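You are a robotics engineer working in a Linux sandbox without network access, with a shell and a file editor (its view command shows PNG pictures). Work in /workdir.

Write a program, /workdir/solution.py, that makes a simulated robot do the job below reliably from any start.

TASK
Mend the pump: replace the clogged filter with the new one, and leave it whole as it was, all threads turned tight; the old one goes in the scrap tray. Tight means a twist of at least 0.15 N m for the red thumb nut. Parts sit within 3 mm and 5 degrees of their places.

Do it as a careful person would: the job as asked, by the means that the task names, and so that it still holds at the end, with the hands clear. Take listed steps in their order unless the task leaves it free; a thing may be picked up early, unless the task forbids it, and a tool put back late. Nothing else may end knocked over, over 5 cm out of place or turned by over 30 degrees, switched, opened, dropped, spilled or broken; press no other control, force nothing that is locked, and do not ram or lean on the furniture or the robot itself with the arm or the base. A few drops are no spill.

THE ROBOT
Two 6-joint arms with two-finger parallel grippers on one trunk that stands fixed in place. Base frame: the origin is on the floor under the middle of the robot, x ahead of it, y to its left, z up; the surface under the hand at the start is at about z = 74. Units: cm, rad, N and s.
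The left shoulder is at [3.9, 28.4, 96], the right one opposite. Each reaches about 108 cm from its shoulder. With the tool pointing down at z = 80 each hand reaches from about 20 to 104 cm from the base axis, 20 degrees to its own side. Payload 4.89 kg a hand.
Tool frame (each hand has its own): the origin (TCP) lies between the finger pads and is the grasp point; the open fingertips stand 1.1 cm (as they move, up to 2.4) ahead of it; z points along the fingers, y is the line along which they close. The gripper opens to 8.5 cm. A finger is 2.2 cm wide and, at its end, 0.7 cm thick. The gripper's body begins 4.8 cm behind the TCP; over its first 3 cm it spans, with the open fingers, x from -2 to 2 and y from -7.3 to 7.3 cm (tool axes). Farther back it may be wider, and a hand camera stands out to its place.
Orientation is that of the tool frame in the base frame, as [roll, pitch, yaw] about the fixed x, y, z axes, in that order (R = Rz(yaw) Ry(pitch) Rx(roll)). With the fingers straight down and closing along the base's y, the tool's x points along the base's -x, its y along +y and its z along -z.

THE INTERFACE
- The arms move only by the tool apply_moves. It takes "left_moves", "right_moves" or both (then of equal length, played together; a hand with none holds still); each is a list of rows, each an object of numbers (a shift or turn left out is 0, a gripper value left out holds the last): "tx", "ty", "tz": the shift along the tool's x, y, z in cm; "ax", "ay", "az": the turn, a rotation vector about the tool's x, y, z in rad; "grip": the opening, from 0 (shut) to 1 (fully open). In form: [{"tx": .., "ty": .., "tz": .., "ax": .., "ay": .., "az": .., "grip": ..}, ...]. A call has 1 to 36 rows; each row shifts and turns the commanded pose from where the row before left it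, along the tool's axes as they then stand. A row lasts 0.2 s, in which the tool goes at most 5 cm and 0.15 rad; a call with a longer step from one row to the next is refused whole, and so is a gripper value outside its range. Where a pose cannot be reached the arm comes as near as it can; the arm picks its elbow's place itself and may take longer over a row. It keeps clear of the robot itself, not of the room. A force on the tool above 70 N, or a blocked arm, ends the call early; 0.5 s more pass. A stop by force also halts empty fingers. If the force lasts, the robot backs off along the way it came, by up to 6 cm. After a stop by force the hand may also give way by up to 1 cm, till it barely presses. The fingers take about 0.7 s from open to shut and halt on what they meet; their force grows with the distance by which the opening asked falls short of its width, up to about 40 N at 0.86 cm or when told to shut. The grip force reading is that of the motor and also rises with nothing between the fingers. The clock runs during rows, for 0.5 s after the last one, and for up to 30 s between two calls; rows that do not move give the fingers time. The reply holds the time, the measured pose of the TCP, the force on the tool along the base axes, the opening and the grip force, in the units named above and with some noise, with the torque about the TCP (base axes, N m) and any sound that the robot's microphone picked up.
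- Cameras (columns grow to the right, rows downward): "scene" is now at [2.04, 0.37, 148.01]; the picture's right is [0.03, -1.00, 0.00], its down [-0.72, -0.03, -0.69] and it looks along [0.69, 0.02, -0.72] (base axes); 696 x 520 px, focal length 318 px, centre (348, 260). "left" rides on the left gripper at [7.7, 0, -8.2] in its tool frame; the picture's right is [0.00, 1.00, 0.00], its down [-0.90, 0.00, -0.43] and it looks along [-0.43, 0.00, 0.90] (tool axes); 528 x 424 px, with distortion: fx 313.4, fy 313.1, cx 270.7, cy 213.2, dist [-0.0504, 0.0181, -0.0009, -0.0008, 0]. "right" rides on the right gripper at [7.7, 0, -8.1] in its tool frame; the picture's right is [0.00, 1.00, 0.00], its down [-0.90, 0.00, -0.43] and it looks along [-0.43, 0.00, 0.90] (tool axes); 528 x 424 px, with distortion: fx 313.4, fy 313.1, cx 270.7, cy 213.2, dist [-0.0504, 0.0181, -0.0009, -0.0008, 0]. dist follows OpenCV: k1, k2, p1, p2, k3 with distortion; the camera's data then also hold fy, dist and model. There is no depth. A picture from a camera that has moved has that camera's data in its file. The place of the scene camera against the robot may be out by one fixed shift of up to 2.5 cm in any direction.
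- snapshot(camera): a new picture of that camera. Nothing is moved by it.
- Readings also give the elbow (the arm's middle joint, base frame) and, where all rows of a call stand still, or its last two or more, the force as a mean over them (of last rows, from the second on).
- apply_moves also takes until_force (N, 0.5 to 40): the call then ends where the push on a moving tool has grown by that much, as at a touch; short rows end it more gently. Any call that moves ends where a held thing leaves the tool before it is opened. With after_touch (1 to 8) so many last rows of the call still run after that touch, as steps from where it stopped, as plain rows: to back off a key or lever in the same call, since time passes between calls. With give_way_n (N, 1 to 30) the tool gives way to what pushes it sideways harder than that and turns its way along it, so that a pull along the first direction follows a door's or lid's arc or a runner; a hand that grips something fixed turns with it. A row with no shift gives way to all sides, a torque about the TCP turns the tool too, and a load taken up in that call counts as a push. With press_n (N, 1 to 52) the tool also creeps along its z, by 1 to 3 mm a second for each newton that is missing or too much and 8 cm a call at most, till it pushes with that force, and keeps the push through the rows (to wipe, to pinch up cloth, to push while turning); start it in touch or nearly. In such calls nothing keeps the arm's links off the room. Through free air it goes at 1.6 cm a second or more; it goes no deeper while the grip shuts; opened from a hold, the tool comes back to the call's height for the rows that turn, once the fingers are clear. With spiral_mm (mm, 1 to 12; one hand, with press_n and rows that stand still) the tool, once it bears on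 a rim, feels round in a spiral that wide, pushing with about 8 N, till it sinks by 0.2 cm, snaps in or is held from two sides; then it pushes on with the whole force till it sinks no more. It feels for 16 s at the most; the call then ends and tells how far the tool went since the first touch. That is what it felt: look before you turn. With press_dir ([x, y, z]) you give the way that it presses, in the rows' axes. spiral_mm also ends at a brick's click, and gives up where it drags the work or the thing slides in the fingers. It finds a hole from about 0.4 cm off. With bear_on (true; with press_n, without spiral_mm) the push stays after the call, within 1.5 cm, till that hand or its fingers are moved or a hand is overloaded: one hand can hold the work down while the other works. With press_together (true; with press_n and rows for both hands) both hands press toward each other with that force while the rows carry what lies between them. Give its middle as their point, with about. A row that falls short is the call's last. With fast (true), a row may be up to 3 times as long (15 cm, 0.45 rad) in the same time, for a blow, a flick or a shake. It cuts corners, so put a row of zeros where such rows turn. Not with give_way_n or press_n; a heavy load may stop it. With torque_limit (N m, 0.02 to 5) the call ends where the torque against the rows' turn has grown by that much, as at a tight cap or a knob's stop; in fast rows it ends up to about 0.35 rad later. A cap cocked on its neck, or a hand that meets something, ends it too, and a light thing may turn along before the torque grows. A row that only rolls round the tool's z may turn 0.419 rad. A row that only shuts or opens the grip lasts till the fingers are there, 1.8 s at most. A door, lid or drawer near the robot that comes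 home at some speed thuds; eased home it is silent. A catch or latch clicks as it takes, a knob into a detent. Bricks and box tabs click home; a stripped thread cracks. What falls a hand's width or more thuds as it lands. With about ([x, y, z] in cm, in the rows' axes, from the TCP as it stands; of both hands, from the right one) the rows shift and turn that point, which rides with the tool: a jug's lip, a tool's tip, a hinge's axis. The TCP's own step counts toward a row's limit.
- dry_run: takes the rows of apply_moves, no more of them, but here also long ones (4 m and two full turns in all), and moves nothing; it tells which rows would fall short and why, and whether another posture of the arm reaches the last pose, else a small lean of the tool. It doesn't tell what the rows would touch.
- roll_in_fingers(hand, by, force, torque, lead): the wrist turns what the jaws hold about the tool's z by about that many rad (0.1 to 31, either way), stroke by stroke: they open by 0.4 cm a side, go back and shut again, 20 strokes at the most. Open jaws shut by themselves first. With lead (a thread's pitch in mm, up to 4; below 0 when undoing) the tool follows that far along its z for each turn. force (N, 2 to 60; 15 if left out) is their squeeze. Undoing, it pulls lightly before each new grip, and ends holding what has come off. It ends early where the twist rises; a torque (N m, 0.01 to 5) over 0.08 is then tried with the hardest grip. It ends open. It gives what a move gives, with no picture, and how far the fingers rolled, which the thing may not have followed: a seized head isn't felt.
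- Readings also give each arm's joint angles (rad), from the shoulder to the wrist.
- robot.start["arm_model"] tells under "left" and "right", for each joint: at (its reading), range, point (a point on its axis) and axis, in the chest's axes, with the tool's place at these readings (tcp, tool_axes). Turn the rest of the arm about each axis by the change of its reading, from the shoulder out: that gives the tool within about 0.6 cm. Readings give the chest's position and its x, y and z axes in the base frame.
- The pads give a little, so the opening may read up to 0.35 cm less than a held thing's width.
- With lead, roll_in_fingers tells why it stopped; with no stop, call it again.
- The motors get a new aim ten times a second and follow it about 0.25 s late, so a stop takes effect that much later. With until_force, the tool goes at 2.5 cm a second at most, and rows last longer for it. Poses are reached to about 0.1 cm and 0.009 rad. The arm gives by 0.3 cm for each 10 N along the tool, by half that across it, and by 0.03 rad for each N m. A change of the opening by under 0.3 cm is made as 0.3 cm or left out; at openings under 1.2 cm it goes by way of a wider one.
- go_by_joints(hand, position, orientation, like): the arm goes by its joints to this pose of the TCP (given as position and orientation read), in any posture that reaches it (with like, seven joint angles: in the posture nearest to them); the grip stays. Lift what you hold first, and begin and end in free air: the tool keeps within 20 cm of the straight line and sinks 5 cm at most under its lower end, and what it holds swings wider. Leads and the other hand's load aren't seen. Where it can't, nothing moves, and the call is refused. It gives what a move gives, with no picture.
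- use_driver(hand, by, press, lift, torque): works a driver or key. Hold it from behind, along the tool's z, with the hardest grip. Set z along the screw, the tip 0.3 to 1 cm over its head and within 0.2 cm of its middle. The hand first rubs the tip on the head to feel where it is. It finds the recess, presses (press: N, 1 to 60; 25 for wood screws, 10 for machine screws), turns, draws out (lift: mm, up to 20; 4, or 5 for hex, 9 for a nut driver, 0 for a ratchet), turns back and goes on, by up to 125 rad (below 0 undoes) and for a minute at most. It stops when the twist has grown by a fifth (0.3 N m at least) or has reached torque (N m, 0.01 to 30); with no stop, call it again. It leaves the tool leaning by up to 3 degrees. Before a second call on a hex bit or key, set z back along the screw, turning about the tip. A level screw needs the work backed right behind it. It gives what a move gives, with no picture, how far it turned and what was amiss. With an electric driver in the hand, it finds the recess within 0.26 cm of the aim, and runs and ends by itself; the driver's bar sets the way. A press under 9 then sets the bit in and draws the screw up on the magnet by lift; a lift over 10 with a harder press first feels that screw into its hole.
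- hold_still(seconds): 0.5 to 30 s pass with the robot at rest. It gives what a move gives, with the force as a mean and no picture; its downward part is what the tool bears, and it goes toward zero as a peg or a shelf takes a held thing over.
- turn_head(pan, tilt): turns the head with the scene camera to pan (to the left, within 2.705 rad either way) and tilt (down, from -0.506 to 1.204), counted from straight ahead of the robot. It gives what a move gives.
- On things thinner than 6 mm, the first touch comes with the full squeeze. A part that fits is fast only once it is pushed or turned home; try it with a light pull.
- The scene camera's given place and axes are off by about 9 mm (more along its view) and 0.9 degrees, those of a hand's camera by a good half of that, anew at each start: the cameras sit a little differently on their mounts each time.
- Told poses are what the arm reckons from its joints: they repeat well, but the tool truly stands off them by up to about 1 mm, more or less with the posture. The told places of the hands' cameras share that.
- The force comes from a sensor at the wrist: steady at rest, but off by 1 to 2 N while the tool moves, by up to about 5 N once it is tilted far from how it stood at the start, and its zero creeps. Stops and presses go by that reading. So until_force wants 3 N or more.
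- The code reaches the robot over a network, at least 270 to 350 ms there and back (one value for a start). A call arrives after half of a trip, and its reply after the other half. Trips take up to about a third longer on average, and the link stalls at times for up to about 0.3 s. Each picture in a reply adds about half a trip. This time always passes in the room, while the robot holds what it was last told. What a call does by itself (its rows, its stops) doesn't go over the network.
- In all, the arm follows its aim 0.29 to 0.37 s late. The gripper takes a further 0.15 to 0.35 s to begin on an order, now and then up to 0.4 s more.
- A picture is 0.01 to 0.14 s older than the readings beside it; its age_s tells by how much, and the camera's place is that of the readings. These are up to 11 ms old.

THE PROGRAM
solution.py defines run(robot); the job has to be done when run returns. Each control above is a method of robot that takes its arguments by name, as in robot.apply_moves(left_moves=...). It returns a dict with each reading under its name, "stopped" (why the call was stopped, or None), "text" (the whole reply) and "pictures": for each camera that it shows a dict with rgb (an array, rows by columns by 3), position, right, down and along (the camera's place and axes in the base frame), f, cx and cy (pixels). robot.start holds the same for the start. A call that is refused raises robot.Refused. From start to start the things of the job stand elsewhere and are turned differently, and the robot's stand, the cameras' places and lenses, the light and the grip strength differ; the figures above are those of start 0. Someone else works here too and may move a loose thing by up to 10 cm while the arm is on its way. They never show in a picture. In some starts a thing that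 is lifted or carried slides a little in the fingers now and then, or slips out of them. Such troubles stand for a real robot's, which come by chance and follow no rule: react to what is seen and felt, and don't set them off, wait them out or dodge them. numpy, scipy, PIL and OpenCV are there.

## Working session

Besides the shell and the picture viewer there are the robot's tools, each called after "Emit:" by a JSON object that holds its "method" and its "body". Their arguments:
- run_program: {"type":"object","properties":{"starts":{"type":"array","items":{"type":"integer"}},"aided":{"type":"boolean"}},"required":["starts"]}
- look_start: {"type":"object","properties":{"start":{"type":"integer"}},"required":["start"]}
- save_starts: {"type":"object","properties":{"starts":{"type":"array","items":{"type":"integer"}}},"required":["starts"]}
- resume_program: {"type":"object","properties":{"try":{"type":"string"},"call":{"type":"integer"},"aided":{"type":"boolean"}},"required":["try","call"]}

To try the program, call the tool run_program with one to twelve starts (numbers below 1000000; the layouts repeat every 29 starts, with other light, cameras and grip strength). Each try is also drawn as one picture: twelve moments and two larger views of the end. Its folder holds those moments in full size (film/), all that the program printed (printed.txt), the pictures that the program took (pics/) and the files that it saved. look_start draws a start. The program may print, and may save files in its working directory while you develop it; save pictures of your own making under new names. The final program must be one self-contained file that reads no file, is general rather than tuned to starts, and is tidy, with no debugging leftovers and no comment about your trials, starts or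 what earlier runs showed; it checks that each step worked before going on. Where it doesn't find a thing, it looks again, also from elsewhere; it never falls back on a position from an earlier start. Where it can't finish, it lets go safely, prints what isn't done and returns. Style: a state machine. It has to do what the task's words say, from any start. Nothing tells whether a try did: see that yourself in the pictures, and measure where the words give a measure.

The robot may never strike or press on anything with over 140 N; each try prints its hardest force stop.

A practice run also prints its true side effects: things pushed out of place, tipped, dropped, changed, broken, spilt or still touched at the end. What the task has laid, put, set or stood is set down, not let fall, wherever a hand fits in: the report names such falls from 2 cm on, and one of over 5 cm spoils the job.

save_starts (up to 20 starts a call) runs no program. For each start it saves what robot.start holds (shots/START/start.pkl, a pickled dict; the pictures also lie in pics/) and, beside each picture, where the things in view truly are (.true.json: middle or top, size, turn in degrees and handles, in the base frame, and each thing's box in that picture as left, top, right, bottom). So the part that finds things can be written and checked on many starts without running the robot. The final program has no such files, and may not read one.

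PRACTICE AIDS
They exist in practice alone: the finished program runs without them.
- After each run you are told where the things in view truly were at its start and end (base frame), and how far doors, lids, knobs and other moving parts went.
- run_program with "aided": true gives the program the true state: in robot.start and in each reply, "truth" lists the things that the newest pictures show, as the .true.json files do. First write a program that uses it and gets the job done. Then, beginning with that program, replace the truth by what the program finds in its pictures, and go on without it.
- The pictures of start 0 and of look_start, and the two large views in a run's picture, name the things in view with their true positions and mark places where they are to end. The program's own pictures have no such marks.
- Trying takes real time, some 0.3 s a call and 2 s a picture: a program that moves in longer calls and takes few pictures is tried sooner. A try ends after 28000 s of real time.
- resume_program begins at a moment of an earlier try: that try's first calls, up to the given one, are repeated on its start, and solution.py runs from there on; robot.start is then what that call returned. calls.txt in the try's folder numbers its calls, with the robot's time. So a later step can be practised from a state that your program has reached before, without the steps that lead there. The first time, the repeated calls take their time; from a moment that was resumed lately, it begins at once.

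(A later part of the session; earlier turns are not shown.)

```bash
cd /workdir && cat src/50_mender.py
```

```text
# ---------------------------------------------------------------- the state machine

class Mender:
    CRUISE, HIGH, REST = 17.0, 30.0, 34.0   # heights of the TCP above the board
    STROKE = 1.8 * np.pi                    # nine lobes, so that the pads meet the same flats again
    TIGHT = 0.15
    PATIENCE = 24                           # how often a state may be entered for one part

    def __init__(self, robot):
        self.robot, self.bench = robot, Bench()
        self.arms = [Arm(robot, side) for side in ("left", "right")]
        self.arm = self.main = self.arms[0]   # the arm at work, and the one that does the fine work
        self.scene = None
        self.part = self.hold = None
        self.nut_seat = None                  # the height at which the seated nut shows
        self.twist = 0.0
        self.visits = Counter()

    def run(self):
        state = self.survey
        while state:
            self.visits[state, self.part] += 1
            if self.visits[state, self.part] > self.PATIENCE:
                state = self.give_up
            try:
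                state = state()
            except Slipped:
                state = self.carry if self.hold else self.back_off
            except (Blocked, self.robot.Refused):
                state = self.back_off

    # ---- states: getting to know the bench

    def survey(self):
        """Find the pump roughly and pick the arm on the side away from the tray, where the spare lies."""
        bench = self.bench
        for arm in self.arms:
            self.rest(arm)
        self.scene = self.scene_view()
        attempt = self.visits[self.survey, None]
        for view in self.overviews(skip_scene=attempt > 1) if attempt < 5 else ():
            nut = find_nut(view, TABLE + BOARD_THICK + ROD_TOP)
            if nut is not None:
                bench.pump = nut - ROD_TOP * UP
                tray = find_tray([view], bench.pump, 35)
                middle = bench.pump + 0.5 * (bench.pump - tray.floor) if tray else bench.pump
                self.main = max(self.arms, key=lambda arm: arm.slack(middle))
                self.use(self.main)
                return self.gauge
        return self.give_up

    def gauge(self):
        """Calibrate the main hand's camera on the pump, and feel for the height of the cage."""
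        arm, bench, views = self.arm, self.bench, []
        top = bench.seat(CAGE)
        arm.mount_error[:] = 0
        for height, yaws in ((self.HIGH, (-2.1, 0.0, 2.1)), (self.CRUISE, (2.1, 0.0, -2.1))):
            for yaw in yaws:
                arm.move(arm.within_reach(top + (height - NUT.seat) * UP), yaw, Arm.WIDE)
                views.append(arm.look())
            top = calibrate(views, top)
            if top is None:
                return self.survey
        lead = tip_lead(NUT.opening)
        arm.move(top + (lead + 2.6) * UP, grip=NUT.opening)
        if not arm.feel_down(top[2] + lead - 2.6):
            return self.survey
        bench.pump = at_height(top, arm.place[2] - lead - NUT.seat - 0.06)
        arm.mount_error[3:] += (bench.seat(CAGE) - top) @ views[0].told_axes
        arm.to_height(arm.aim[2] + NUT.tips)
        bench.overhead = views[:3]
        return self.take_stock

    def take_stock(self):
        """Find the leaflet, the tray and the new filter in the views from above."""
        bench, views = self.bench, list(self.bench.overhead)
        nut = find_nut(self.scene, bench.board + ROD_TOP)
        if nut is not None and apart(nut, bench.pump) < 8:
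            self.scene.mount_error[3:] += at_height(bench.pump - nut, 0) @ self.scene.told_axes
            views.append(self.scene)
        bench.find_outlet()
        bench.leaflet = find_leaflet(views, bench.pump, bench.board - BOARD_THICK)
        bench.tray = find_tray([bench.unobstructed(view) for view in bench.overhead], bench.pump, 40)
        bench.sight(bench.overhead, NEW, bench.pump, 45)
        return self.choose

    def search(self):
        """Look over the table from several places for the tray or a missing part, and closely at what may be it."""
        bench, tried = self.bench, []
        part = next(iter(self.missing()), None) if bench.tray else None
        if not self.hold:
            self.use(self.main)
        for aside in (0, 22, -22):
            views = self.look_round(bench.pump + [0, aside * self.arm.sign, self.HIGH])
            if not part:
                bench.tray = find_tray([bench.unobstructed(view) for view in views], bench.pump, 45)
                if bench.tray:
                    return self.carry if self.hold else self.choose
                continue
            leads = [lead for view in views for lead in bench.leads(view, part)]
            for promise, place in sorted(leads, key=lambda lead: -lead[0]):
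                if all(apart(place, other) > 2.5 for other in tried):
                    tried.append(place)
                    if self.look_closely(part, place) or promise > 0.7 and self.look_closely(part, place, turn=2.5):
                        return self.choose
        return self.choose if part and self.look_closely(part, bench.tray.floor) else self.give_up

    def choose(self):
        """Name the next part to move. What has fallen is taken up first, even if it fell into its place."""
        bench = self.bench
        if self.missing() or not bench.tray:
            return self.search
        if bench.fallen:
            self.part = next(iter(bench.fallen))
        elif OLD in bench.stack or NUT in bench.stack:
            self.part = bench.stack[-1]
        else:
            self.part = WHOLE[len(bench.stack)] if bench.in_tray(OLD) else OLD
        if NUT in bench.stack:
            return self.unscrew if OLD in bench.stack else self.screw
        return self.fetch

    # ---- states: moving a part

    def fetch(self):
        """Look at the part from above and from close by, and grip it."""
        part, bench = self.part, self.bench
        pose = bench.pose_of(part)
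        arm, grasp = self.approach(part, pose)
        if grasp.gap < 0.1:
            return self.hemmed_in
        self.use(arm)
        if not arm.mount_error.any():
            return self.align_helper
        self.travel(at_height(grasp.hover(pose), bench.board + self.CRUISE), grasp.yaw, grasp.opening)
        for reach in () if part in bench.stack else (STRAY,) if grasp.tilt else (STRAY, 1.0):
            view = arm.look()
            bench.refresh(view, but=part)
            if not bench.sight([view], part, pose[:3], reach) and (reach == STRAY or bench.has_moved(view, part)):
                return self.look_again
            change = (bench.loose[part] - pose)[:6] * [1, 1, 0.3, 5, 5, 5]
            if np.linalg.norm(change) > np.clip(grasp.gap / 2, 0.3, 1.5) + 0.1 * self.visits[self.fetch, part]:
                return self.fetch
            pose = bench.loose[part]
            if grasp.tilt:
                arm.move(grasp.place(pose) + 7 * UP, tilt=grasp.tilt)
            arm.move(grasp.hover(pose))
        if part in bench.stack:
            arm.move(grasp.hover(pose))
        place = grasp.place(pose)
        if arm.feel_down(place[2], step=0.4):
            if arm.place[2] > place[2] + 0.6:
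                return self.back_off
            arm.to_height(arm.aim[2] + 0.4)
        arm.wait()
        unloaded = arm.push
        if not self.close_on(grasp.width):
            if part in bench.fallen and part in bench.stack:
                bench.stack.remove(part)
            return self.back_off
        self.hold = Hold.of(arm, pose)
        if part in bench.stack and not self.comes_off(unloaded):
            self.let_go()
            return self.back_off
        return self.carry

    def look_again(self):
        """The part is not where it was: look round that place before searching everywhere."""
        place = self.bench.loose.pop(self.part)[:3]
        return self.fetch if self.look_closely(self.part, place, turn=1.5) else self.search

    def hemmed_in(self):
        """There seems to be no room for the fingers round the part."""
        bench, part = self.bench, self.part
        if part is OLD and bench.in_tray(OLD):
            bench.fallen.discard(OLD)
            return self.choose
        if part not in bench.loose or self.visits[self.hemmed_in, part] > 4:
            return self.give_up
        if bench.leaflet and all(state != self.make_room for state, _ in self.visits):
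            ahead, aside, _ = (bench.loose[part][:3] - bench.leaflet.origin) @ bench.leaflet.axes
            if -part.radius < ahead < part.radius + 1.5 and abs(aside) < Leaflet.HALF_WIDTH:
                return self.make_room
        return self.look_again

    def make_room(self):
        """With the shut fingers, ease the leaflet's edge back from the part that it stands on or against."""
        bench, part, leaflet, points = self.bench, self.part, self.bench.leaflet, self.bench.obstacles()
        pose, facing = bench.loose[part], unit(at_height(leaflet.axes[:, 0], 0))
        ahead, aside, _ = (pose[:3] - leaflet.origin) @ leaflet.axes
        tips = pose[:3] + (2.0 - ahead) * facing + (part.extent(unit(pose[3:6]), UP) + 1.2) * UP
        ways = []
        for arm, tilt in product(self.arms, (0.0, 0.35, 0.6)):
            for yaw in yaws_for(arm, tips, 37):
                place = tips - tip_lead(0.0) * tool_axes(yaw, tilt)[:, 2]
                gap = room_for(arm, place, yaw, tilt, 0.0, points[points[:, 2] > tips[2] + 2.5])
                ways.append((min(gap, 2.0) - tilt, arm, place, yaw, tilt))
        gap, arm, place, yaw, tilt = max(ways, key=lambda way: way[0])
        if gap < 0:
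            return self.look_again
        self.use(arm)
        self.travel(at_height(place, bench.board + self.CRUISE), yaw)
        arm.grip(0.0)
        arm.move(place + 7 * UP, tilt=tilt)
        if not arm.feel_down(place[2], step=0.5):
            stroke = min(8.0 - ahead, 5.5 + 2.5 * abs(aside) / Leaflet.HALF_WIDTH)  # its middle moves under 4 cm
            arm.move(place - stroke * facing, step=0.3, until_force=12)
            arm.move(place)
        views = self.look_round(bench.pump + self.HIGH * UP)
        bench.leaflet = find_leaflet(views, bench.pump, bench.board - BOARD_THICK) or leaflet
        bench.sight(views, part, pose[:3], STRAY)
        return self.fetch

    def align_helper(self):
        """Set the second hand's camera by what it sees of the pump."""
        arm, bench = self.arm, self.bench
        part = bench.stack[-1] if bench.stack else PLATE
        self.travel(bench.pump + self.CRUISE * UP, np.sin(self.visits[self.align_helper, self.part] - 1), Arm.WIDE)
        view = arm.look()
        fits = [locate(view, part, bench.seat(part) + rise * UP, 2.5, SHIFTED) for rise in (0, -1, 1)]
        if not any(fits):
            return self.align_helper
        seen = max(filter(None, fits), key=lambda fit: fit.support)
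        arm.mount_error[3:] += (bench.seat(part) - seen.place) @ view.told_axes
        return self.fetch

    def carry(self):
        """Lift the part, see that it has come along, and send it on its way."""
        arm, part, bench = self.arm, self.part, self.bench
        self.rise(arm, step=1.0 if part in bench.stack else 2.5)
        bench.loose.pop(part, None)
        if part in bench.stack:
            bench.stack.remove(part)
        if not self.check_hold():
            return self.lost
        if part is OLD and abs(self.hold.swing) < 0.45:
            return self.scrap if bench.tray else self.search
        due = bench.in_tray(OLD) and part is WHOLE[len(bench.stack)]
        return self.thread if due and arm is self.main and not self.hold.askew else self.park

    def park(self):
        """Set the part down on a bare spot of the board; with the hand tilted, if that rights it."""
        arm, part, bench = self.arm, self.part, self.bench
        tilt, lie = way_down(part, self.hold.swing)
        spot, yaw = self.free_spot(tilt, lie)
        if spot is None:
            return self.give_up
        self.travel(spot + self.CRUISE * UP, yaw)
        view = self.check_hold()
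        if not view:
            return self.lost
        bench.refresh(view)
        room = np.concatenate([spot + radius * spokes(24) for radius in np.arange(1, part.radius + 2.5, 0.5)])
        if (sum(view.coloured(colour, room).mean() for colour in ("red", "yellow")) > 0.02
                or any(apart(spot, pose) < part.radius + other.radius + 1 for other, pose in bench.loose.items())):
            bench.overhead = [old.without([room]) for old in bench.overhead]
            return self.park
        if tilt or self.hold.askew:
            middle = tool_axes(yaw, tilt) @ (self.hold.place - part.face / 2 * self.hold.axis)
            arm.move(at_height(spot - middle, bench.board + 10), tilt=tilt)
        return self.set_down(bench.board)

    def scrap(self):
        """Set the clogged filter down in the middle of the tray."""
        arm, bench = self.arm, self.bench
        floor, way = bench.tray.floor, self.way_to_tray(arm)
        if not way:
            return self.park
        self.travel(*way)
        view = self.check_hold()
        if not view:
            return self.lost
        seen = find_tray([bench.unobstructed(view)], at_height(floor, bench.board), STRAY)
        if apart(seen.floor, floor) > 1.0 if seen else view.share("teal", floor + 4 * spokes(24)) > 0.2:
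            bench.tray = seen
            return self.carry
        return self.set_down(floor[2])

    def thread(self):
        """Lower the part over the rod to its seat; where it catches, try a little to each side."""
        arm, part, bench = self.arm, self.part, self.bench
        self.travel(bench.pump + self.CRUISE * UP, 1.5 if part is NUT and arm.yaw < 0 else arm.yaw)
        entry = bench.pump + (ROD_TOP + 0.3) * UP
        goal = bench.board + (ROD_TOP - NUT_SINKS if part is NUT else part.seat)
        for aside in [np.zeros(3), *(0.13 * spokes(4)), *(0.26 * spokes(6))]:
            if not self.check_hold():
                return self.lost
            if self.hold.askew:
                break
            arm.move(at_height(entry + aside - self.held(part.bore), arm.aim[2]))
            arm.settle(entry + aside - self.held(part.bore))
            z = goal - self.held(0)[2]
            arm.feel_down(z - 0.25, 4.0 if part.soft else 6.0, 0.2)
            if arm.place[2] < z + 0.22 and self.pinched():
                return self.seat
            arm.to_height(entry[2] - self.held(part.bore)[2])
        arm.to_height(bench.board + self.CRUISE)
        return self.park

    def seat(self):
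        """Let go of the part on the rod, the nut after its first turn, and see that it sits right."""
        arm, part, bench = self.arm, self.part, self.bench
        if part is NUT:
            arm.screw(arm.heading(arm.aim) - self.STROKE / 2 - arm.yaw, 0.25, torque_limit=0.2)
        self.let_go()
        bench.fallen.discard(part)
        if part is not NUT:
            arm.to_height(bench.seat(NUT)[2] + 2.0)
< truncated lines 309-334 >
...   arm, strokes = self.arm, self.visits[self.unscrew, NUT]
        rise = self.straddle_nut(-self.STROKE / 2)
        if rise is None:
            return self.back_off
        unloaded = arm.push
        arm.grip(0.0 if rise < 0.05 else NUT.width - NUT.squeeze)
        arm.screw(self.STROKE)
        if strokes * self.STROKE / (2 * np.pi) * PITCH < NUT_TRAVEL or not self.comes_off(unloaded):
            return self.unscrew
        self.hold = Hold.of(arm, np.append(arm.place - NUT.grip_height * UP, UP))
        return self.carry

    def screw(self):
        """One stroke that runs the nut down, slowly where it may meet the cage."""
        arm = self.arm
        rise = self.straddle_nut(self.STROKE / 2)
        if rise is None:
            return self.back_off
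        arm.grip(NUT.width - NUT.squeeze)
        if rise > 0.25:
            arm.screw(-self.STROKE, torque_limit=0.25)
            return self.screw
        return self.screw if arm.screw(-self.STROKE, 0.16, torque_limit=self.TIGHT) else self.tighten

    def tighten(self):
        """With the hardest grip, turn on in small steps till the wrist feels about twice the twist asked for."""
        arm = self.arm
        lobe = np.pi / 5
        arm.grip(NUT.opening)
        arm.move(arm.aim, arm.yaw + (arm.heading(arm.aim) + Arm.ROLL - arm.yaw) // lobe * lobe)
        unloaded = []
        for _ in range(4):
            arm.wait()
            unloaded.append(arm.twist)
        arm.grip(0.0)
        twists = []
        while len(twists) < 30 and self.twist < 1.9 * self.TIGHT:
            arm.screw(-0.07)
            twists.append(arm.twist - np.mean(unloaded))
            self.twist = max(self.twist, sum(twists[-3:]) / 3)
            if len(twists) > 5 and self.twist < 0.4 * self.TIGHT:
                break
        arm.grip(NUT.opening)
        return self.inspect if self.twist > 1.3 * self.TIGHT else self.screw

    # ---- states: the end

    def inspect(self):
        """See that the nut sits as low as it did at first."""
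        arm = self.arm
        rise = self.straddle_nut(arm.yaw - arm.heading(arm.aim))
        if rise is None or rise > 0.25:
            self.twist = 0.0
            return self.give_up
        return self.retire

    def retire(self):
        self.rest(self.arm)
        print(f"The pump is mended; the nut was tightened with {self.twist:.2f} N m.")

    def back_off(self):
        """Something was not as expected: go up, and begin the step again."""
        arm = self.arm
        with suppress(Blocked, Slipped, self.robot.Refused):
            if not self.hold and arm.grip_force > 1:
                self.let_go()
            self.rise(arm)
        return self.carry if self.hold else self.choose if self.bench.overhead else self.survey

    def give_up(self):
        """Set down what is held, clear the hands and tell what is left to do."""
        bench = self.bench
        with suppress(Blocked, Slipped, self.robot.Refused):
            if self.hold:
                spot, yaw = self.free_spot(0.0, 0.0)
                if spot is not None:
                    self.travel(spot + self.CRUISE * UP, yaw)
                self.arm.feel_down(bench.board - BOARD_THICK, step=0.4)
        with suppress(Blocked, Slipped, self.robot.Refused):
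            self.let_go()
            self.rest(self.arm)
        undone = [f"the {part.name} is not on the pump" for part in WHOLE if part not in bench.stack]
        if not bench.in_tray(OLD):
            undone.append("the clogged filter is not in the scrap tray")
        print("Not done:", "; ".join(undone + ["the nut is not known to be seated and tight"]))

    # ---- looking

    def scene_view(self):
        return View(self.robot.snapshot(camera="scene")["pictures"]["scene"], np.zeros(6))

    def overviews(self, skip_scene):
        """Views of the table: by the head, by each hand from high up, and by the head turned aside."""
        if not skip_scene:
            yield self.scene
        for arm in self.arms:
            self.use(arm)
            arm.move(np.array([68.0, 10.0 * arm.sign, TABLE + BOARD_THICK + self.REST]), 0.0, Arm.WIDE)
            yield arm.look()
        for pan in (0.6, -0.6, 0.0):
            self.robot.turn_head(pan=pan, tilt=0.75)
            yield self.scene_view()

    def look_round(self, place):
        """Views to three sides by the working hand from that place."""
        views = []
        for yaw in np.array([2.1, 0.0, -2.1]) * (1 if self.arm.yaw > 0 else -1):
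            self.travel(self.arm.within_reach(place), yaw, None if self.hold else Arm.WIDE)
            views.append(self.without_held(self.arm.look()))
        return views

    def look_closely(self, part, place, turn=0.0):
        """Look for a part from as low over place as there is room, the wrist turned by about turn."""
        arm, bench, points = self.arm, self.bench, self.bench.obstacles()
        yaws = sorted(yaws_for(arm, place, 9), key=lambda yaw: abs(abs(yaw - arm.yaw) - turn))
        for height, yaw in product((self.CRUISE, self.HIGH), yaws):
            above = arm.within_reach(at_height(place, bench.board + height))
            if apart(above, arm.base) > 30 and arm.clearance(above, tool_axes(yaw), Arm.WIDE, points) > 2:
                self.travel(above, yaw, Arm.WIDE)
                return bench.sight([arm.look()], part, place, STRAY)
        return False

    def missing(self):
        known = [*self.bench.stack, *self.bench.loose, self.hold and self.part]
        return [part for part in (OLD, *WHOLE) if part not in known]

    def without_held(self, view):
        """A view by the working hand, with what it holds blanked out."""
        if not self.hold:
            return view
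        pose = poses_of(self.arm.place + self.held(self.part.face), self.arm.axes @ self.hold.axis)[0]
        return view.without([outline_points(replace(self.part, radius=self.part.radius + 0.3), pose, 30)[0]])

    def check_hold(self):
        """Note whether the part has slid in the fingers. Returns the view, or None if the part is gone."""
        if not self.pinched():
            return None
        arm, part, view = self.arm, self.part, self.arm.look()
        if part.soft:
            part = replace(part, squash=tuple(arm.axes[:, 1] * (1 - arm.opening / part.width)))
        seen = abs(self.hold.swing) < 0.45 and abs(self.hold.place[0]) < 1 and find_held(view, part)
        if seen:
            shift, sight_line = seen.place - arm.place - self.held(part.face), unit(seen.place - view.place)
            if np.linalg.norm(np.cross(shift, sight_line)) > 0.16 or abs(shift @ sight_line) > 0.9 or seen.tilt > 0.12:
                self.hold = Hold.of(arm, seen.pose)
        return self.without_held(view)

    def pinched(self):
        """Whether the fingers bear on something. A soft part's slight force is read twice if need be."""
        if 0.2 < self.arm.grip_force < 1.0:
            self.arm.wait()
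        return self.arm.grip_force >= 1.0

    def held(self, height):
        """From the TCP to the point of the held part's axis at that height above its foot."""
        return self.arm.axes @ (self.hold.place + (height - self.part.face) * self.hold.axis)

    # ---- choosing a way

    def way_to_tray(self, arm):
        """The place and the yaw from which that arm can lower the clogged filter into the tray, or None."""
        bench, floor = self.bench, self.bench.tray.floor
        above = arm.within_reach(at_height(floor, bench.board + self.CRUISE))
        grasp = best_grasp(arm, OLD, poses_of(at_height(above, floor[2] + OLD.face), UP)[0], bench.obstacles(but=OLD))
        return (above, grasp.yaw) if apart(above, floor) < 1.2 and grasp.gap > 0.3 else None

    def finisher(self, part):
        """The arm that is to take a part to its place."""
        arms = sorted(self.arms, key=lambda arm: arm is not self.main)
        return next((arm for arm in arms if part is not OLD or self.way_to_tray(arm)), self.main)

    def approach(self, part, pose):
        """The arm and the grasp for a part: the arm that finishes with it, unless the other does better."""
        choices, finisher = [], self.finisher(part)
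        for cramped in (False, True):
            for arm in self.arms:
                grasp = best_grasp(arm, part, pose, self.bench.obstacles(but=part), cramped)
                merit = (min(grasp.gap, 0.8) if grasp.upright else grasp.merit / 10) + 0.4 * (arm is finisher)
                choices.append(((grasp.gap > 0.1, merit), (arm, grasp)))
            (feasible, _), best = max(choices, key=lambda choice: choice[0])
            if feasible or part in self.bench.stack:
                break
        return best

    def free_spot(self, tilt, lie):
        """The nearest place on the board, and the yaw, at which the held part can be set down with the
        hand so tilted; from there it must be in reach of the arm that finishes with it, and easy to right."""
        arm, part, points, finisher = self.arm, self.part, self.bench.obstacles(), self.finisher(self.part)

        def free_yaws(one, lean):
            yaws = yaws_for(one, spot, 19) if one.slack(spot + self.CRUISE * UP) > 1 else ()
            opening = opening_for(2 * part.radius)
            return (yaw for yaw in yaws if room_for(one, spot + 2.7 * UP, yaw, lean, opening, points) > margin)

        def easy_to_right(yaw):
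            axis = unit(at_height(tool_axes(yaw, tilt) @ self.hold.axis, 0))
            grasp = best_grasp(arm, part, poses_of(spot + part.radius * UP + part.face / 2 * axis, axis)[0], points)
            return grasp.gap > margin - 0.8 and not grasp.lie

        for margin, spot in product((2.5, 1.0), self.bench.free_spots(part.radius)[::5 if tilt or lie else 2]):
            if next(free_yaws(finisher, 0.0), None) is not None:
                for yaw in free_yaws(arm, tilt):
                    if lie != ON_SIDE or easy_to_right(yaw):
                        return spot, yaw
        return None, None

    # ---- moving

    def use(self, arm):
        if arm is not self.arm:
            self.rest(self.arm)
        self.arm = arm

    def rest(self, arm):
        """Take a hand up, over the leaflet and out to its side."""
        z = self.bench.board + self.REST
        self.rise(arm)
        arm.move(arm.within_reach(at_height(arm.aim, max(z, arm.aim[2]))))
        arm.move(np.array([50.0, 42.0 * arm.sign, z]), 0.0, Arm.WIDE)

    def rise(self, arm, step=4.0):
        """Take a hand straight up to cruising height, and point it down."""
        z = self.bench.board + self.CRUISE
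        if arm.tilt:
            arm.to_height(max(arm.aim[2], self.bench.board + 10), step=step)
        if arm.tilt or arm.aim[2] < z - 0.1:
            arm.move(arm.within_reach(at_height(arm.aim, max(z, arm.aim[2]))), step=step, tilt=0.0)

    def travel(self, place, yaw, grip=None):
        """Go up, over and down to place, at cruising height or as much higher as clears everything."""
        arm, points = self.arm, self.bench.obstacles()
        self.rise(arm)
        for z in self.bench.board + np.linspace(self.CRUISE, self.REST, 7):
            start, end = (arm.within_reach(at_height(spot, max(z, spot[2]))) for spot in (arm.aim, place))
            if all(arm.clearance(spot, tool_axes(arm.nearest_yaw(spot, roll)), arm.opening, points) > 2
                   for spot, roll in product(np.linspace(start, end, 8), np.linspace(arm.yaw, yaw, 5))):
                break
        if np.linalg.norm(start - arm.aim) > 0.1:
            arm.move(start)
        arm.move(end, yaw, grip)
        if np.linalg.norm(end - place) > 0.1:
            arm.move(arm.within_reach(place))

    def close_on(self, width):
        """Grip the part. Returns whether the fingers have come to rest on it; on a soft one they may
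        spring to and fro for a while, which the robot takes for a slip."""
        arm, part = self.arm, self.part
        asked = width - part.squeeze
        if not part.soft:
            arm.grip(asked)
            return self.pinched() and arm.opening < width + 0.4
        with suppress(Slipped):
            arm.grip(*np.linspace(width + 0.25, asked, 5))
        steady = 0
        for _ in range(10):
            steady += 1
            try:
                arm.grip(asked, asked)
            except Slipped:
                steady = 0
            steady *= -0.15 < arm.opening - asked < 0.3 and 1 <= arm.grip_force < 7
            if steady == 2:
                return True
        return False

    def comes_off(self, unloaded):
        """Draw the gripped part up the rod bit by bit. If the wrist comes to bear the pump, go back down."""
        arm, z = self.arm, self.arm.aim[2]
        for rise in np.arange(0.35, ROD_TOP - self.part.seat, 1.3):
            arm.to_height(z + rise, step=rise / 3)
            arm.wait()
            if arm.push < unloaded - 2.0:
                arm.feel_down(z, 6.0)
                return False
        return True

    def let_go(self):
        arm, self.hold = self.arm, None
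        with suppress(Slipped):
            arm.grip(opening_for(max(arm.opening, self.part.width if self.part else 0)))

    def set_down(self, floor):
        """Lower the held part till it stands, let go, and see where it lies. Returns the next state."""
        arm, part, bench = self.arm, self.part, self.bench
        z = floor + part.extent(arm.axes @ self.hold.axis, -UP) - self.held(part.face)[2]
        arm.to_height(z + 3.0, step=3.0)
        if not arm.feel_down(z - 2.0, step=0.3) or arm.place[2] > z + 2.0 or not self.pinched():
            return self.back_off
        place = arm.place + self.held(part.face)
        self.let_go()
        self.rise(arm)
        if not bench.sight([arm.look()], part, place, 5.0):
            bench.fallen.add(part)
        elif unit(bench.loose[part][3:6])[2] > 0.8:
            bench.fallen.discard(part)
        return self.choose

    def straddle_nut(self, roll):
        """Open the fingers round the nut, the wrist rolled by roll from its middle. Returns how far
        the nut has risen from its seat, or None if it is not seen."""
        arm, seat = self.arm, self.bench.seat(NUT)
        yaw = arm.heading(seat) + roll
        if apart(arm.aim, seat) > 0.5:
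            self.travel(at_height(seat, self.bench.board + self.CRUISE), yaw)
        if abs(arm.opening - NUT.opening) > 0.3:
            arm.grip(NUT.opening)
        arm.move(at_height(seat, arm.aim[2]), yaw)
        guess = min(arm.place[2] - NUT.grip_height, seat[2] + NUT_TRAVEL)
        seen = locate(arm.look(), NUT, at_height(seat, guess), 0.5, SHIFTED)
        if not seen:
            return None
        self.nut_seat = self.nut_seat or seen.place[2]
        rise = seen.place[2] - self.nut_seat
        z = seat[2] + np.clip(rise, 0, NUT_TRAVEL) + NUT.grip_height
        if abs(z - arm.aim[2]) > 0.08:
            arm.to_height(z, step=0.5)
        return rise


def run(robot):
    Mender(robot).run()
```

```bash
cd /workdir && sed -n 300,340p src/50_mender.py; cat src/45_bench.py
```

```text
    def seat(self):
        """Let go of the part on the rod, the nut after its first turn, and see that it sits right."""
        arm, part, bench = self.arm, self.part, self.bench
        if part is NUT:
            arm.screw(arm.heading(arm.aim) - self.STROKE / 2 - arm.yaw, 0.25, torque_limit=0.2)
        self.let_go()
        bench.fallen.discard(part)
        if part is not NUT:
            arm.to_height(bench.seat(NUT)[2] + 2.0)
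            seen = locate(arm.look(), part, bench.seat(part), 0.4)
            if not seen:
                return self.lost
            if part is not SCREEN and apart(seen.place, bench.pump) < 0.3:
                bench.pump[:2] = seen.place[:2]
        bench.stack.append(part)
        return self.choose

    def lost(self):
        """The part is not in the fingers: see whether it is on the rod, else search for it."""
        arm, part, bench = self.arm, self.part, self.bench
        self.hold = None
        bench.fallen.add(part)
        self.travel(bench.pump + self.CRUISE * UP, arm.yaw, Arm.WIDE)
        view = arm.look()
        if any(locate(view, part, bench.seat(part) + rise * UP, 0.6, FREE) for rise in (0, 0.6, 1.3)):
            bench.stack.append(part)
        else:
            bench.sight([view], part, bench.pump, CAGE.radius)
        return self.choose

    # ---- states: the nut

    def unscrew(self):
        """One stroke that undoes the nut; once it should be free, a light pull tells whether it is."""
        arm, strokes = self.arm, self.visits[self.unscrew, NUT]
        rise = self.straddle_nut(-self.STROKE / 2)
        if rise is None:
            return self.back_off
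        unloaded = arm.push
        arm.grip(0.0 if rise < 0.05 else NUT.width - NUT.squeeze)
        arm.screw(self.STROKE)
# ---------------------------------------------------------------- what is known of the bench

class Bench:
    """Where things were last seen."""

    def __init__(self):
        self.pump = np.array([0.0, 0.0, TABLE + BOARD_THICK])  # where the rod's axis meets the board
        self.outlet = 0.0                                      # the direction of the pump's nozzle
        self.stack = [OLD, SCREEN, CAGE, NUT]                  # what is on the rod, from the bottom
        self.loose = {}                                        # the poses of parts that lie about
        self.fallen = set()                                    # parts not yet set down since they fell
        self.tray = self.leaflet = None
        self.overhead = []                                     # views of the whole board

    @property
    def board(self):
        return self.pump[2]

    def in_tray(self, part):
        return bool(self.tray and part in self.loose and self.tray.holds(self.loose[part][:3], part.radius - 0.5))

    def seat(self, part):
        return self.pump + (part.seat + part.face) * UP

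    def pose_of(self, part):
        return poses_of(self.seat(part), UP)[0] if part in self.stack else self.loose[part]

    def find_outlet(self):
        ways = self.pump + 5.5 * UP + np.multiply.outer((4.6, 5.1, 5.6), spokes(72))
        blue = sum(view.coloured("blue", ways).sum(axis=0) for view in self.overhead)
        self.outlet = gaussian_filter1d(blue, 2, mode="wrap").argmax() * 2 * np.pi / 72

    def pump_bodies(self):
        """Points on the cradle, the housing, the nozzle, the stack and the rod."""
        pump, top = self.pump, self.seat([PLATE, *self.stack][-1])
        nozzle = np.array(list(product(np.linspace(3, 6.1, 7), (-0.7, 0.7), (4.9, 6.4))))
        return [square(pump, 4.15, self.outlet, (0.4, 1.6, 2.8)), square(pump, 2.9, self.outlet, (3.4, 4.4)),
                pump + nozzle @ turned(self.outlet * UP).T, drum(top, 3.1, top[2] - self.board - 4.4),
                drum(pump + ROD_TOP * UP, 0.4, ROD_TOP - OLD.seat)[::8]]

    def bodies(self, but=None):
        """Points on the pump and on each part that lies about."""
        bodies = [] if but in self.stack else self.pump_bodies()
        for part, pose in self.loose.items():
            points = outline_points(part, pose, 30)[0]
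            bodies += [np.concatenate([points, (points[:30] + points[30:60]) / 2])] if part != but else []
        return bodies

    def obstacles(self, but=None):
        things = [thing.points() for thing in (self.leaflet, self.tray) if thing]
        return np.concatenate([self.pump[None], *things, *self.bodies(but)])

    def unobstructed(self, view):
        """The view without the leaflet, whose drawings look like the parts."""
        return view.without([self.leaflet.points()] if self.leaflet else [])

    def candidates(self, view, part, near, reach, tilts):
        """Fits of a part that lies in the tray, on the board, aslant on the board's edge or on the table."""
        for floor, tilt in product((self.board, self.board - BOARD_THICK), tilts):
            rise = part.extent(np.array([np.sin(tilt), 0, np.cos(tilt)]), -UP)
            for seen in lying_fits(view, part, at_height(near, floor + rise), reach, tilt):
                around = seen.place + (part.radius + 1.2) * spokes(36)
                board, same = (view.share(colour, around) for colour in ("teal", part.colour))
                if self.tray and self.tray.holds(seen.place, 1.0):
                    place = view.on_plane(view.project(seen.place), self.tray.floor + rise * UP)[0]
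                    seen = fit_outline(view, part, [*place, *seen.pose[3:]])
                elif board < 0.1 if floor == self.board else board > 0.45:
                    continue
                elif board < 0.9 and seen.in_view > 0.8:
                    aslant = fit_outline(view, part, seen.pose, FREE)
                    seen = aslant if aslant.axis @ seen.axis < 0.995 and aslant.support > seen.support + 0.08 else seen
                if seen.merit > 0.75 + 0.3 * same:
                    yield seen

    def sightings(self, view, part, near, reach, tilts=(0.0,)):
        """The likely fits of a loose part within reach of near. The nut may also have fallen onto the cage."""
        view, taken = self.unobstructed(view), [pose for other, pose in self.loose.items() if other != part]
        found = [seen for seen in self.candidates(view.without(self.pump_bodies()), part, near, reach, tilts)
                 if all(apart(seen.place, place) > 2.5 for place in taken)
                 and all(apart(point, self.pump) > 3.5 for point in face_points(part, seen.pose))]
        if part is NUT and NUT in self.fallen and apart(near, self.pump) < CAGE.radius:
            found += lying_fits(view, NUT, self.seat(NUT), CAGE.radius)
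        return [seen for seen in found if seen.sure]

    def sight(self, views, part, near, reach):
        """Look for a loose part within reach of near, and note its pose. Returns whether it was seen."""
        tilts, reach = ((0.0, *part.falls), min(reach, 5.0)) if part in self.fallen else ((0.0,), reach)
        found = [seen for view in views for seen in self.sightings(view, part, near, reach, tilts)]
        if found:
            self.loose[part] = max(found, key=lambda seen: seen.merit).pose
        return bool(found)

    def leads(self, view, part):
        """Places in a wide view that deserve a closer look, with their promise: where the part's
        outline shows, and patches of its colour and size."""
        tilts = [0.0] + [tilt for tilt in part.falls if tilt != ON_SIDE and part in self.fallen]
        leads = [(seen.merit ** 3, seen.place) for seen in self.sightings(view, part, self.pump, 50, tilts)]
        view, cell = self.unobstructed(view).without(self.bodies()), 0.25
        grid = level_grid(self.pump + part.height / 2 * UP, 60, cell)
        shown = view.shows(grid).astype(np.float32)
        coloured = view.coloured(part.colour, grid) * (1 - view.coloured("teal", grid))
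        distance = np.linalg.norm(level_grid(np.zeros(3), 2 * part.radius, cell), axis=-1) / part.radius
        inside, around = (band.astype(np.float32) / band.sum() for band in (distance < 0.9, abs(distance - 1.75) < 0.25))
        score = (cv2.filter2D(coloured, -1, inside)
                 - 1.5 * cv2.filter2D(coloured, -1, around) / np.maximum(cv2.filter2D(shown, -1, around), 0.05))
        for _ in range(3):
            place = grid[np.unravel_index(score.argmax(), score.shape)]
            leads += [(score.max(), place)] if score.max() > 0.3 else []
            score[np.linalg.norm(grid - place, axis=-1) < 6] = 0
        return leads

    def has_moved(self, view, part):
        """Whether the view shows that a loose part is no longer at its place."""
        face = face_points(part, self.loose[part])
        return view.shows(face).all() and view.share(part.colour, face) < 0.6

    def refresh(self, view, but=None):
        """Follow loose parts that someone has moved."""
        for part, pose in list(self.loose.items()):
            if part != but and self.has_moved(self.unobstructed(view), part):
                self.sight([view], part, pose[:3], STRAY)

    def free_spots(self, radius):
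        """Places on the bare board with room for the fingers round a part, the nearest to the pump first."""
        cell = 1.0
        grid = level_grid(self.pump, 30, cell)
        bare = np.max([view.coloured("teal", grid) for view in self.overhead], axis=0)
        disc = (np.linalg.norm(level_grid(np.zeros(3), radius + 2, cell), axis=-1) <= radius + 2).astype(np.float32)
        spots = grid[cv2.filter2D(bare, -1, disc / disc.sum(), borderType=cv2.BORDER_CONSTANT) > 0.97]
        spots = spots[cKDTree(self.obstacles()[:, :2]).query(spots[:, :2])[0] > radius + 3]
        return spots[np.argsort(np.linalg.norm(spots - self.pump, axis=1))]


# ---------------------------------------------------------------- taking and holding parts

@dataclass
class Grasp:
    """A way to take a part. One that has fallen over is taken across its rim."""
    part: Part
    upright: bool
    yaw: float
    tilt: float = 0.0
    lie: float = 0.0      # the part's tilt once it is set down again
    gap: float = 0.0      # what the arm leaves to other things
    merit: float = -np.inf

    @property
    def width(self):
        return self.part.width if self.upright else max(self.part.width, 2 * self.part.radius)

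    @property
    def opening(self):
        return opening_for(self.width)

    @property
    def axes(self):
        return tool_axes(self.yaw, self.tilt)

    def place(self, pose):
        """Of the TCP in the grip, for the part in that pose."""
        part, place, axis = self.part, pose[:3], unit(pose[3:6])
        tips = place + ((part.tips - part.face) * UP if self.upright else 0.9 * self.axes[:, 2] - part.face / 2 * axis)
        tips[2] = max(tips[2], place[2] - part.extent(axis, -UP) + 0.3 + 1.1 * abs(np.sin(self.tilt)))
        return tips - tip_lead(self.width - part.soft * part.squeeze) * self.axes[:, 2]

    def hover(self, pose):
        """Of the TCP, with the open fingers a centimetre over the part."""
        fingers = tip_lead(self.opening) * np.cos(self.tilt) + 1.1 * abs(np.sin(self.tilt))
        return at_height(self.place(pose), pose[2] + self.part.extent(unit(pose[3:6]), UP) + 1.0 + fingers)


@dataclass
class Hold:
    """How a part sits in the fingers: its place and its axis in the tool's frame."""
    place: np.ndarray
    axis: np.ndarray

    @classmethod
    def of(cls, arm, pose):
        centred = np.array([1, 0, 1])  # along y the fingers centre and right it
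        return cls((pose[:3] - arm.place) @ arm.axes * centred, unit(pose[3:6] @ arm.axes * centred))

    @property
    def swing(self):
        """The tilt of the tool at which the part stands upright."""
        return np.arctan2(self.axis[0], -self.axis[2])

    @property
    def askew(self):
        return abs(self.place[0]) > 0.6 or abs(self.swing) > 0.12


def way_down(part, swing):
    """The tilt of the tool that sets a held part down as nearly upright as can be, and the part's tilt then."""
    if abs(swing) < 0.3:
        return 0.0, 0.0
    middle, period = np.mean(Arm.TILTS), 2 * max(part.falls)
    for lie in (0.0, *part.falls):
        wanted = middle + min(wrapped(swing - middle + np.array([-lie, lie]), period), key=abs)
        tilt = float(np.clip(wanted, *Arm.TILTS))
        if abs(wanted - tilt) < (1.3 if part.face < 1 else 0.45):  # from so far off it tips the right way
            break
    return tilt, lie


def room_for(arm, place, yaw, tilt, opening, points):
    """The gap that the arm leaves to points when it tilts above place and comes down to it."""
    gap = arm.clearance(arm.within_reach(place + 14 * UP), tool_axes(yaw), opening, points)
    for rise, lean in [(0, tilt), (2, tilt), (7, tilt)] + ([(11, tilt / 2)] if tilt else []):
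        if gap > 0:
            gap = min(gap, arm.clearance(place + rise * UP, tool_axes(yaw, lean), opening, points))
    return gap


def yaws_for(arm, place, count):
    """The present yaw and others that the wrist can take at place, the nearest first."""
    yaws = arm.heading(place) + np.linspace(-1, 1, count) * (Arm.ROLL - 0.1)
    return sorted([np.clip(arm.yaw, yaws[0], yaws[-1]), *yaws], key=lambda yaw: abs(yaw - arm.yaw))


def best_grasp(arm, part, pose, points, cramped=False):
    """The grasp that leaves room to points, rights a fallen part the most and turns the wrist the least.
    Where it is cramped, the hand may tilt a little for an upright part too."""
    axis, heading = unit(pose[3:6]), arm.heading(pose[:3])
    upright, yaws = axis[2] > 0.8, yaws_for(arm, pose[:3], 37)
    if abs(axis[2]) < 0.8:
        yaws = heading + wrapped(np.arctan2(axis[1], axis[0]) - heading + np.array([0, np.pi]))
    best = Grasp(part, upright, arm.yaw)
    tilts = (-0.7, -0.35, 0.0, 0.6, 1.2) if not upright else (0.0, -0.35, 0.35) if cramped else (0.0,)
    for yaw, tilt in product(yaws, tilts):
        grasp = Grasp(part, upright, arm.nearest_yaw(pose[:3], yaw), tilt)
        grasp.gap = room_for(arm, grasp.place(pose), grasp.yaw, tilt, grasp.opening, points) - 0.5 * abs(tilt)
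        x, _, z = axis @ grasp.axes
        end_tilt, grasp.lie = (0.0, 0.0) if upright else way_down(part, np.arctan2(x, -z))
        awkward = 0.1 * abs(yaw - arm.yaw) + 0.5 * max(abs(yaw - heading) - 2.4, 0)
        grasp.merit = (10 * min(grasp.gap, 0.5) + min(grasp.gap, 3.0) - awkward
                       - 5 * grasp.lie - abs(end_tilt) - 0.5 * abs(tilt))
        best = max(best, grasp, key=lambda option: (option.gap > 0.1, option.merit))
    return best
```

```bash
cd /workdir && cat src/00_head.py src/40_arm.py
```

```text
"""Mend the bath pump: swap its clogged filter for the new one.

On the pump's upright rod lie, from the bottom, the filter, the metal screen, the strainer cage and
the red thumb nut. The program takes them off, parks the three that are kept on the board, sets the
clogged filter into the scrap tray, threads the new filter and the kept parts back on and tightens
the nut. It is a state machine (class Mender): each state checks its result and names the next one.
Lengths are in cm, in the base frame.
"""
from collections import Counter
from contextlib import suppress
from copy import copy
from dataclasses import dataclass, replace
from functools import cached_property, lru_cache
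from itertools import product

import cv2
import numpy as np
from scipy.ndimage import gaussian_filter1d, map_coordinates
from scipy.optimize import least_squares, minimize
from scipy.spatial import cKDTree
from scipy.spatial.transform import Rotation


# ---------------------------------------------------------------- the things of the job

@dataclass(frozen=True)
class Part:
    """A round part. Its place is the middle of its upper face; heights count from its foot."""
    name: str
    colour: str
    radius: float
    face: float           # height of the upper face
    height: float
    seat: float           # height of its foot above the board when it sits in the pump
    rings: tuple = ()     # circles that show from above: radius and height
    under: tuple = ()     # circles that show from below
    lobes: float = 0.0    # how far its ten lobes stand out from the mean radius
    width: float = 0.0    # across the place where it is gripped
    squeeze: float = 0.0  # how much narrower the fingers are asked to be
    tips: float = 0.0     # height of the fingertips in the grip
    bore: float = 0.0     # height at which the rod enters its bore
    falls: tuple = ()     # tilts of its axis at which it can come to rest after a fall
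    soft: bool = False
    squash: tuple = (0.0, 0.0, 0.0)  # which way, and by what share, a grip has flattened it

    @property
    def opening(self):
        return opening_for(self.width)

    @property
    def grip_height(self):
        """Of the TCP above the face, in the grip."""
        return self.tips - self.face + tip_lead(self.width - self.soft * self.squeeze)

    def extent(self, axis, way):
        """How far it reaches from its place in the direction way, when its axis is axis."""
        along = float(axis @ way)
        circles = ((self.radius, self.face), (self.radius, 0.0), *self.rings)
        return max(radius * np.sqrt(abs(1 - along ** 2)) + (height - self.face) * along for radius, height in circles)


ON_SIDE, UPSIDE_DOWN = np.pi / 2, np.pi
NUT = Part("thumb nut", "red", 1.38, 1.4, 1.4, 10.7, rings=((0.28, 1.28),), under=((0.28, 0.12),), lobes=0.07,
           width=2.95, squeeze=0.5, tips=0.35, falls=(ON_SIDE,))
CAGE = Part("strainer cage", "plain", 2.89, 3.7, 3.7, 7.0, rings=((0.36, 3.7),), under=((0.36, 3.5),),
            width=5.85, squeeze=0.45, tips=1.5, bore=3.4, falls=(ON_SIDE, UPSIDE_DOWN))
SCREEN = Part("metal screen", "plain", 2.38, 0.15, 1.15, 9.2, rings=((0.76, 1.15), (0.36, 1.15)), under=((0.36, 0.0),),
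              width=1.55, squeeze=0.5, tips=0.4, falls=(UPSIDE_DOWN,))
OLD = Part("clogged filter", "brown", 2.35, 2.2, 2.2, 7.0, rings=((0.37, 2.03),), under=((0.37, 0.17),),
           width=4.75, squeeze=1.1, tips=0.45, falls=(ON_SIDE,), soft=True)
NEW = replace(OLD, name="new filter", colour="yellow")
PLATE = Part("intake plate", "plain", 2.97, 0.5, 0.5, 6.5)
WHOLE = (NEW, SCREEN, CAGE, NUT)

TABLE = 74.0          # roughly; the true height is felt for
ROD_TOP = 11.8        # above the board
NUT_TRAVEL = 0.6      # from its seat to where the thread lets go
NUT_SINKS = ROD_TOP - NUT.seat - NUT_TRAVEL
STRAY = 12.0          # how far from its last place a thing is looked for first
BOARD_THICK = 0.9
TRAY_SIDE, TRAY_RIM, TRAY_FLOOR = 11.0, 2.2, 0.4
PITCH = 0.1

UP = np.array([0.0, 0.0, 1.0])
DOWN = np.diag([-1.0, 1.0, -1.0])


def turned(vector):
    return Rotation.from_rotvec(vector).as_matrix()


def tool_axes(yaw, tilt=0.0):
    """With the fingers straight down, then tilted about their closing line so that the camera rises."""
    return turned(yaw * UP) @ DOWN @ turned([0.0, tilt, 0.0])


def wrapped(angle, period=2 * np.pi):
    return (angle + period / 2) % period - period / 2


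def unit(vector):
    return vector / np.linalg.norm(vector, axis=-1, keepdims=True)


def at_height(point, z):
    return np.array([point[0], point[1], z])


def apart(a, b):
    """The level distance between two places."""
    return float(np.hypot(a[0] - b[0], a[1] - b[1]))


def spokes(count):
    """Level unit vectors, evenly round."""
    angles = np.arange(count) * 2 * np.pi / count
    return np.stack([np.cos(angles), np.sin(angles), np.zeros(count)], axis=1)


def level_grid(middle, reach, cell):
    """A square of level points about middle, indexed [x, y]."""
    steps = np.arange(-round(reach / cell), round(reach / cell) + 1) * cell
    x, y = np.meshgrid(steps, steps, indexing="ij")
    return np.asarray(middle) + np.stack([x, y, np.zeros_like(x)], axis=-1)


def drum(top, radius, height):
    """Points on the wall of an upright cylinder."""
    return np.concatenate([top - drop * UP + radius * spokes(32) for drop in np.linspace(0, height, int(height) + 2)])


def square(middle, half, yaw, heights):
    """Points on the walls of an upright square box, at those heights above middle."""
    along = np.linspace(-half, half, int(4 * half) + 1)
    edge = np.column_stack([along, half + 0 * along, 0 * along])
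    rim = np.concatenate([edge @ turned((yaw + k * np.pi / 2) * UP).T for k in range(4)])
    return np.concatenate([middle + rim + height * UP for height in heights])


def tip_lead(opening):
    """How far the fingertips stand ahead of the TCP; the fingers swing on links 5.7 cm long."""
    return np.sqrt(5.715 ** 2 - (opening / 2 - 0.6) ** 2) - 3.295


def opening_for(width):
    """How wide the fingers are when they go down round a thing."""
    return 1.1 * width + 1.2


def finger_boxes(opening):
    """The fingers and their links as boxes in the tool's frame, each given by two opposite corners."""
    tip, pad = tip_lead(opening), opening / 2
    one = np.array([[[-1.15, pad, tip - 3.8], [1.15, pad + 0.8, tip]],
                    [[-1.15, pad, tip - 4.5], [1.15, pad + 1.5, tip - 1.2]],
                    [[-1.9, pad + 0.4, -4.8], [1.9, pad + 3.2, tip - 3.8]],
                    [[-1.9, 1.0, -5.2], [1.9, 7.3, -4.2]]])
    return np.concatenate([one, one * [1, -1, 1]])


# ---------------------------------------------------------------- the arms

class Blocked(Exception):
    """A move through what should have been free air was stopped."""


class Slipped(Exception):
    """The robot stopped a move because the held thing seemed to leave the fingers."""


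class Arm:
    """One arm, worked with its closing line level. The robot's rows are steps from the pose last
    commanded, so that pose (aim, aim_axes) is kept here beside the measured one (place, axes)."""
    UPPER_ARM, FOREARM = 42.5, 39.2
    WRIST_UP, WRIST_BACK, WRIST_ASIDE = 24.2, 10.0, 13.4
    ROLL = 2.9            # how far the wrist rolls either way
    TILTS = (-0.7, 1.2)   # how far the hand can tilt at the table before its camera or its body touches
    WIDE = 8.5
    ROWS = 36

    def __init__(self, robot, side):
        self.robot, self.side, self.sign = robot, side, 1 if side == "left" else -1
        self.base = np.add(robot.start["chest position"], robot.start["arm_model"][side]["point"][0])
        self.mount_error = np.zeros(6)
        self.note(robot.start)
        self.aim, self.aim_axes, self.tilt = self.place, self.axes, 0.0

    def note(self, reply):
        self.stopped = reply["stopped"] or ""
        self.place = np.array(reply[f"{self.side}_position"], float)
        self.axes = Rotation.from_euler("xyz", reply[f"{self.side}_orientation"]).as_matrix()
        self.push = reply[f"{self.side}_force"][2]
        self.twist = reply[f"{self.side}_wrist_torque"][2]
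        self.opening = reply[f"{self.side}_opening"]
        self.grip_force = reply[f"{self.side}_gripper_force"]

    # ---- geometry

    def heading(self, place):
        """The direction of the arm's plane when the TCP is at place."""
        x, y = (place - self.base)[:2]
        return np.arctan2(y, x) + self.sign * np.arcsin(self.WRIST_ASIDE / np.hypot(x, y))

    @property
    def yaw(self):
        heading, (x, y, _) = self.heading(self.aim), self.aim_axes[:, 1]
        return heading + wrapped(np.arctan2(-x, y) - heading)

    def nearest_yaw(self, place, yaw):
        """As near to yaw as the wrist rolls at that place."""
        return float(np.clip(yaw, self.heading(place) - self.ROLL, self.heading(place) + self.ROLL))

    def wrist(self, place, axes):
        """The wrist's three joints, from the tool inward."""
        top = place - self.WRIST_UP * axes[:, 2]
        left = turned(self.heading(top) * UP)[:, 1]
        back = top + self.WRIST_BACK * unit(np.cross(left, axes[:, 2]))
        return top, back, back + self.sign * self.WRIST_ASIDE * left

    def slack(self, place, axes=DOWN):
        """By how much the arm could stretch farther, short of a straight elbow."""
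        return self.UPPER_ARM + self.FOREARM - 0.6 - np.linalg.norm(self.wrist(place, axes)[2] - self.base)

    def within_reach(self, place):
        while self.slack(place) < 0:
            place = place + 0.3 * unit(at_height(self.base - place, 0))
        return place

    def clearance(self, place, axes, opening, points):
        """The gap that hand, camera, wrist and forearm leave to points and to the table in that pose."""
        top, back, inner = self.wrist(place, axes)
        if self.slack(place, axes) < 0 or unit(back - top) @ axes[:, 0] < np.cos(self.ROLL + 0.05):
            return -100.0
        span, along = np.linalg.norm(inner - self.base), unit(inner - self.base)
        near = (span ** 2 + self.UPPER_ARM ** 2 - self.FOREARM ** 2) / (2 * span)
        bend = np.sqrt(self.UPPER_ARM ** 2 - near ** 2)
        elbow = self.base + near * along + bend * unit(UP - along[2] * along)
        limbs = [(place + axes @ [0, -5.3, -6.8], place + axes @ [0, 5.3, -6.8], 2.3),
                 (place + axes @ [3, 0, -12], place + axes @ [8.2, 0, -9.3], 3.3),
                 (place + axes @ [0, 0, -10], top, 4.2), (top, back, 5.5), (back, inner, 5.5), (inner, elbow, 5.0)]
        gaps, local = [3 * (min(back[2], top[2]) - 6.5 - TABLE - BOARD_THICK)], (points - place) @ axes
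        for one, other, radius in limbs:
            share = np.clip((points - one) @ (other - one) / np.sum((other - one) ** 2), 0, 1)
            gaps.append(np.linalg.norm(points - one - np.outer(share, other - one), axis=1).min() - radius)
        for box in finger_boxes(opening):
            gaps.append(np.linalg.norm(local - np.clip(local, box.min(axis=0), box.max(axis=0)), axis=1).min())
        return min(gaps)

    # ---- motion

    def follow(self, poses, grips=(), **limits):
        """Go through poses and grips, one a row. Returns False if one of the limits ended the move early."""
        for first in range(0, len(poses), self.ROWS):
            start, rows = self.aim, []
            place, axes = self.aim, self.aim_axes
            for next_place, next_axes in poses[first:first + self.ROWS]:
                step = [*(next_place - place) @ axes, *Rotation.from_matrix(axes.T @ next_axes).as_rotvec()]
                rows.append(dict(zip(("tx", "ty", "tz", "ax", "ay", "az"), np.round(step, 6).tolist())))
                place, axes = next_place, next_axes
            for row, grip in zip(rows, grips[first:]):
                row["grip"] = float(np.clip(grip / self.WIDE, 0, 1))
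            self.note(self.robot.apply_moves(**{f"{self.side}_moves": rows}, **limits))
            if "row's line" in self.stopped:
                way = unit(place - start)
                place = start + way * ((self.place - start) @ way)
            elif self.stopped:
                place, axes = self.place, self.axes
            self.aim, self.aim_axes = place, axes
            if "left the tool" in self.stopped:
                raise Slipped
            if self.stopped and not (limits and "asked" in self.stopped):
                raise Blocked(self.stopped)
            if self.stopped:
                return False
        return True

    def move(self, place, yaw=None, grip=None, step=4.0, tilt=None, **limits):
        """Go straight to place, step cm a row, and roll the wrist to yaw as far as it will go."""
        start, start_yaw = self.aim, self.yaw
        tilt = self.tilt = self.tilt if tilt is None else tilt
        turn = self.nearest_yaw(place, start_yaw if yaw is None else yaw) - start_yaw
        lean = Rotation.from_matrix(self.aim_axes @ tool_axes(start_yaw, tilt).T).as_rotvec()
        count = int(np.ceil(max(np.linalg.norm(place - start) / step, np.linalg.norm(lean) / 0.1, 1)))
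        on_the_way = np.sign(turn) * min(abs(turn), 0.145 * count - np.linalg.norm(lean))
        poses = [(start + share * (place - start),
                  turned((1 - share) * lean) @ tool_axes(start_yaw + share * on_the_way, tilt))
                 for share in np.arange(1, count + 1) / count]
        rolls = np.linspace(on_the_way, turn, int(np.ceil(abs(turn - on_the_way) / (0.14 if tilt else 0.41))) + 1)
        poses += [(place, tool_axes(start_yaw + roll, tilt)) for roll in rolls[1:]]
        return self.follow(poses, [grip] if grip else [], **limits)

    def to_height(self, z, **options):
        return self.move(at_height(self.aim, z), **options)

    def feel_down(self, z, force=4.0, step=0.15):
        """Sink slowly to z. Returns True if the same resistance was met twice on the way."""
        last = np.inf
        while not self.to_height(z, step=step, until_force=force):
            if last - self.place[2] < 0.12:
                return True
            last, step = self.place[2], 0.1
        return False

    def settle(self, place):
        """Go to place and take out what the joints' friction leaves of a sideways error."""
        self.move(place, step=1.0)
        for _ in range(3):
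            if apart(self.place, place) < 0.035:
                break
            self.move(self.aim + at_height(place - self.place, 0))

    def screw(self, turn, step=0.41, **limits):
        """Roll the wrist, anticlockwise from above, and rise as a nut does."""
        rolls = np.linspace(0, turn, int(np.ceil(abs(turn) / step)) + 1)[1:]
        return self.follow([(self.aim + PITCH * roll / (2 * np.pi) * UP, tool_axes(self.yaw + roll)) for roll in rolls],
                           **limits)

    def wait(self, rows=2):
        self.follow([(self.aim, self.aim_axes)] * rows)

    def grip(self, *openings):
        self.follow([(self.aim, self.aim_axes)] * len(openings), openings)

    def look(self):
        view = View(self.robot.snapshot(camera=self.side)["pictures"][self.side], self.mount_error)
        view.hide_fingers(self.place, self.axes, self.opening)
        return view
```

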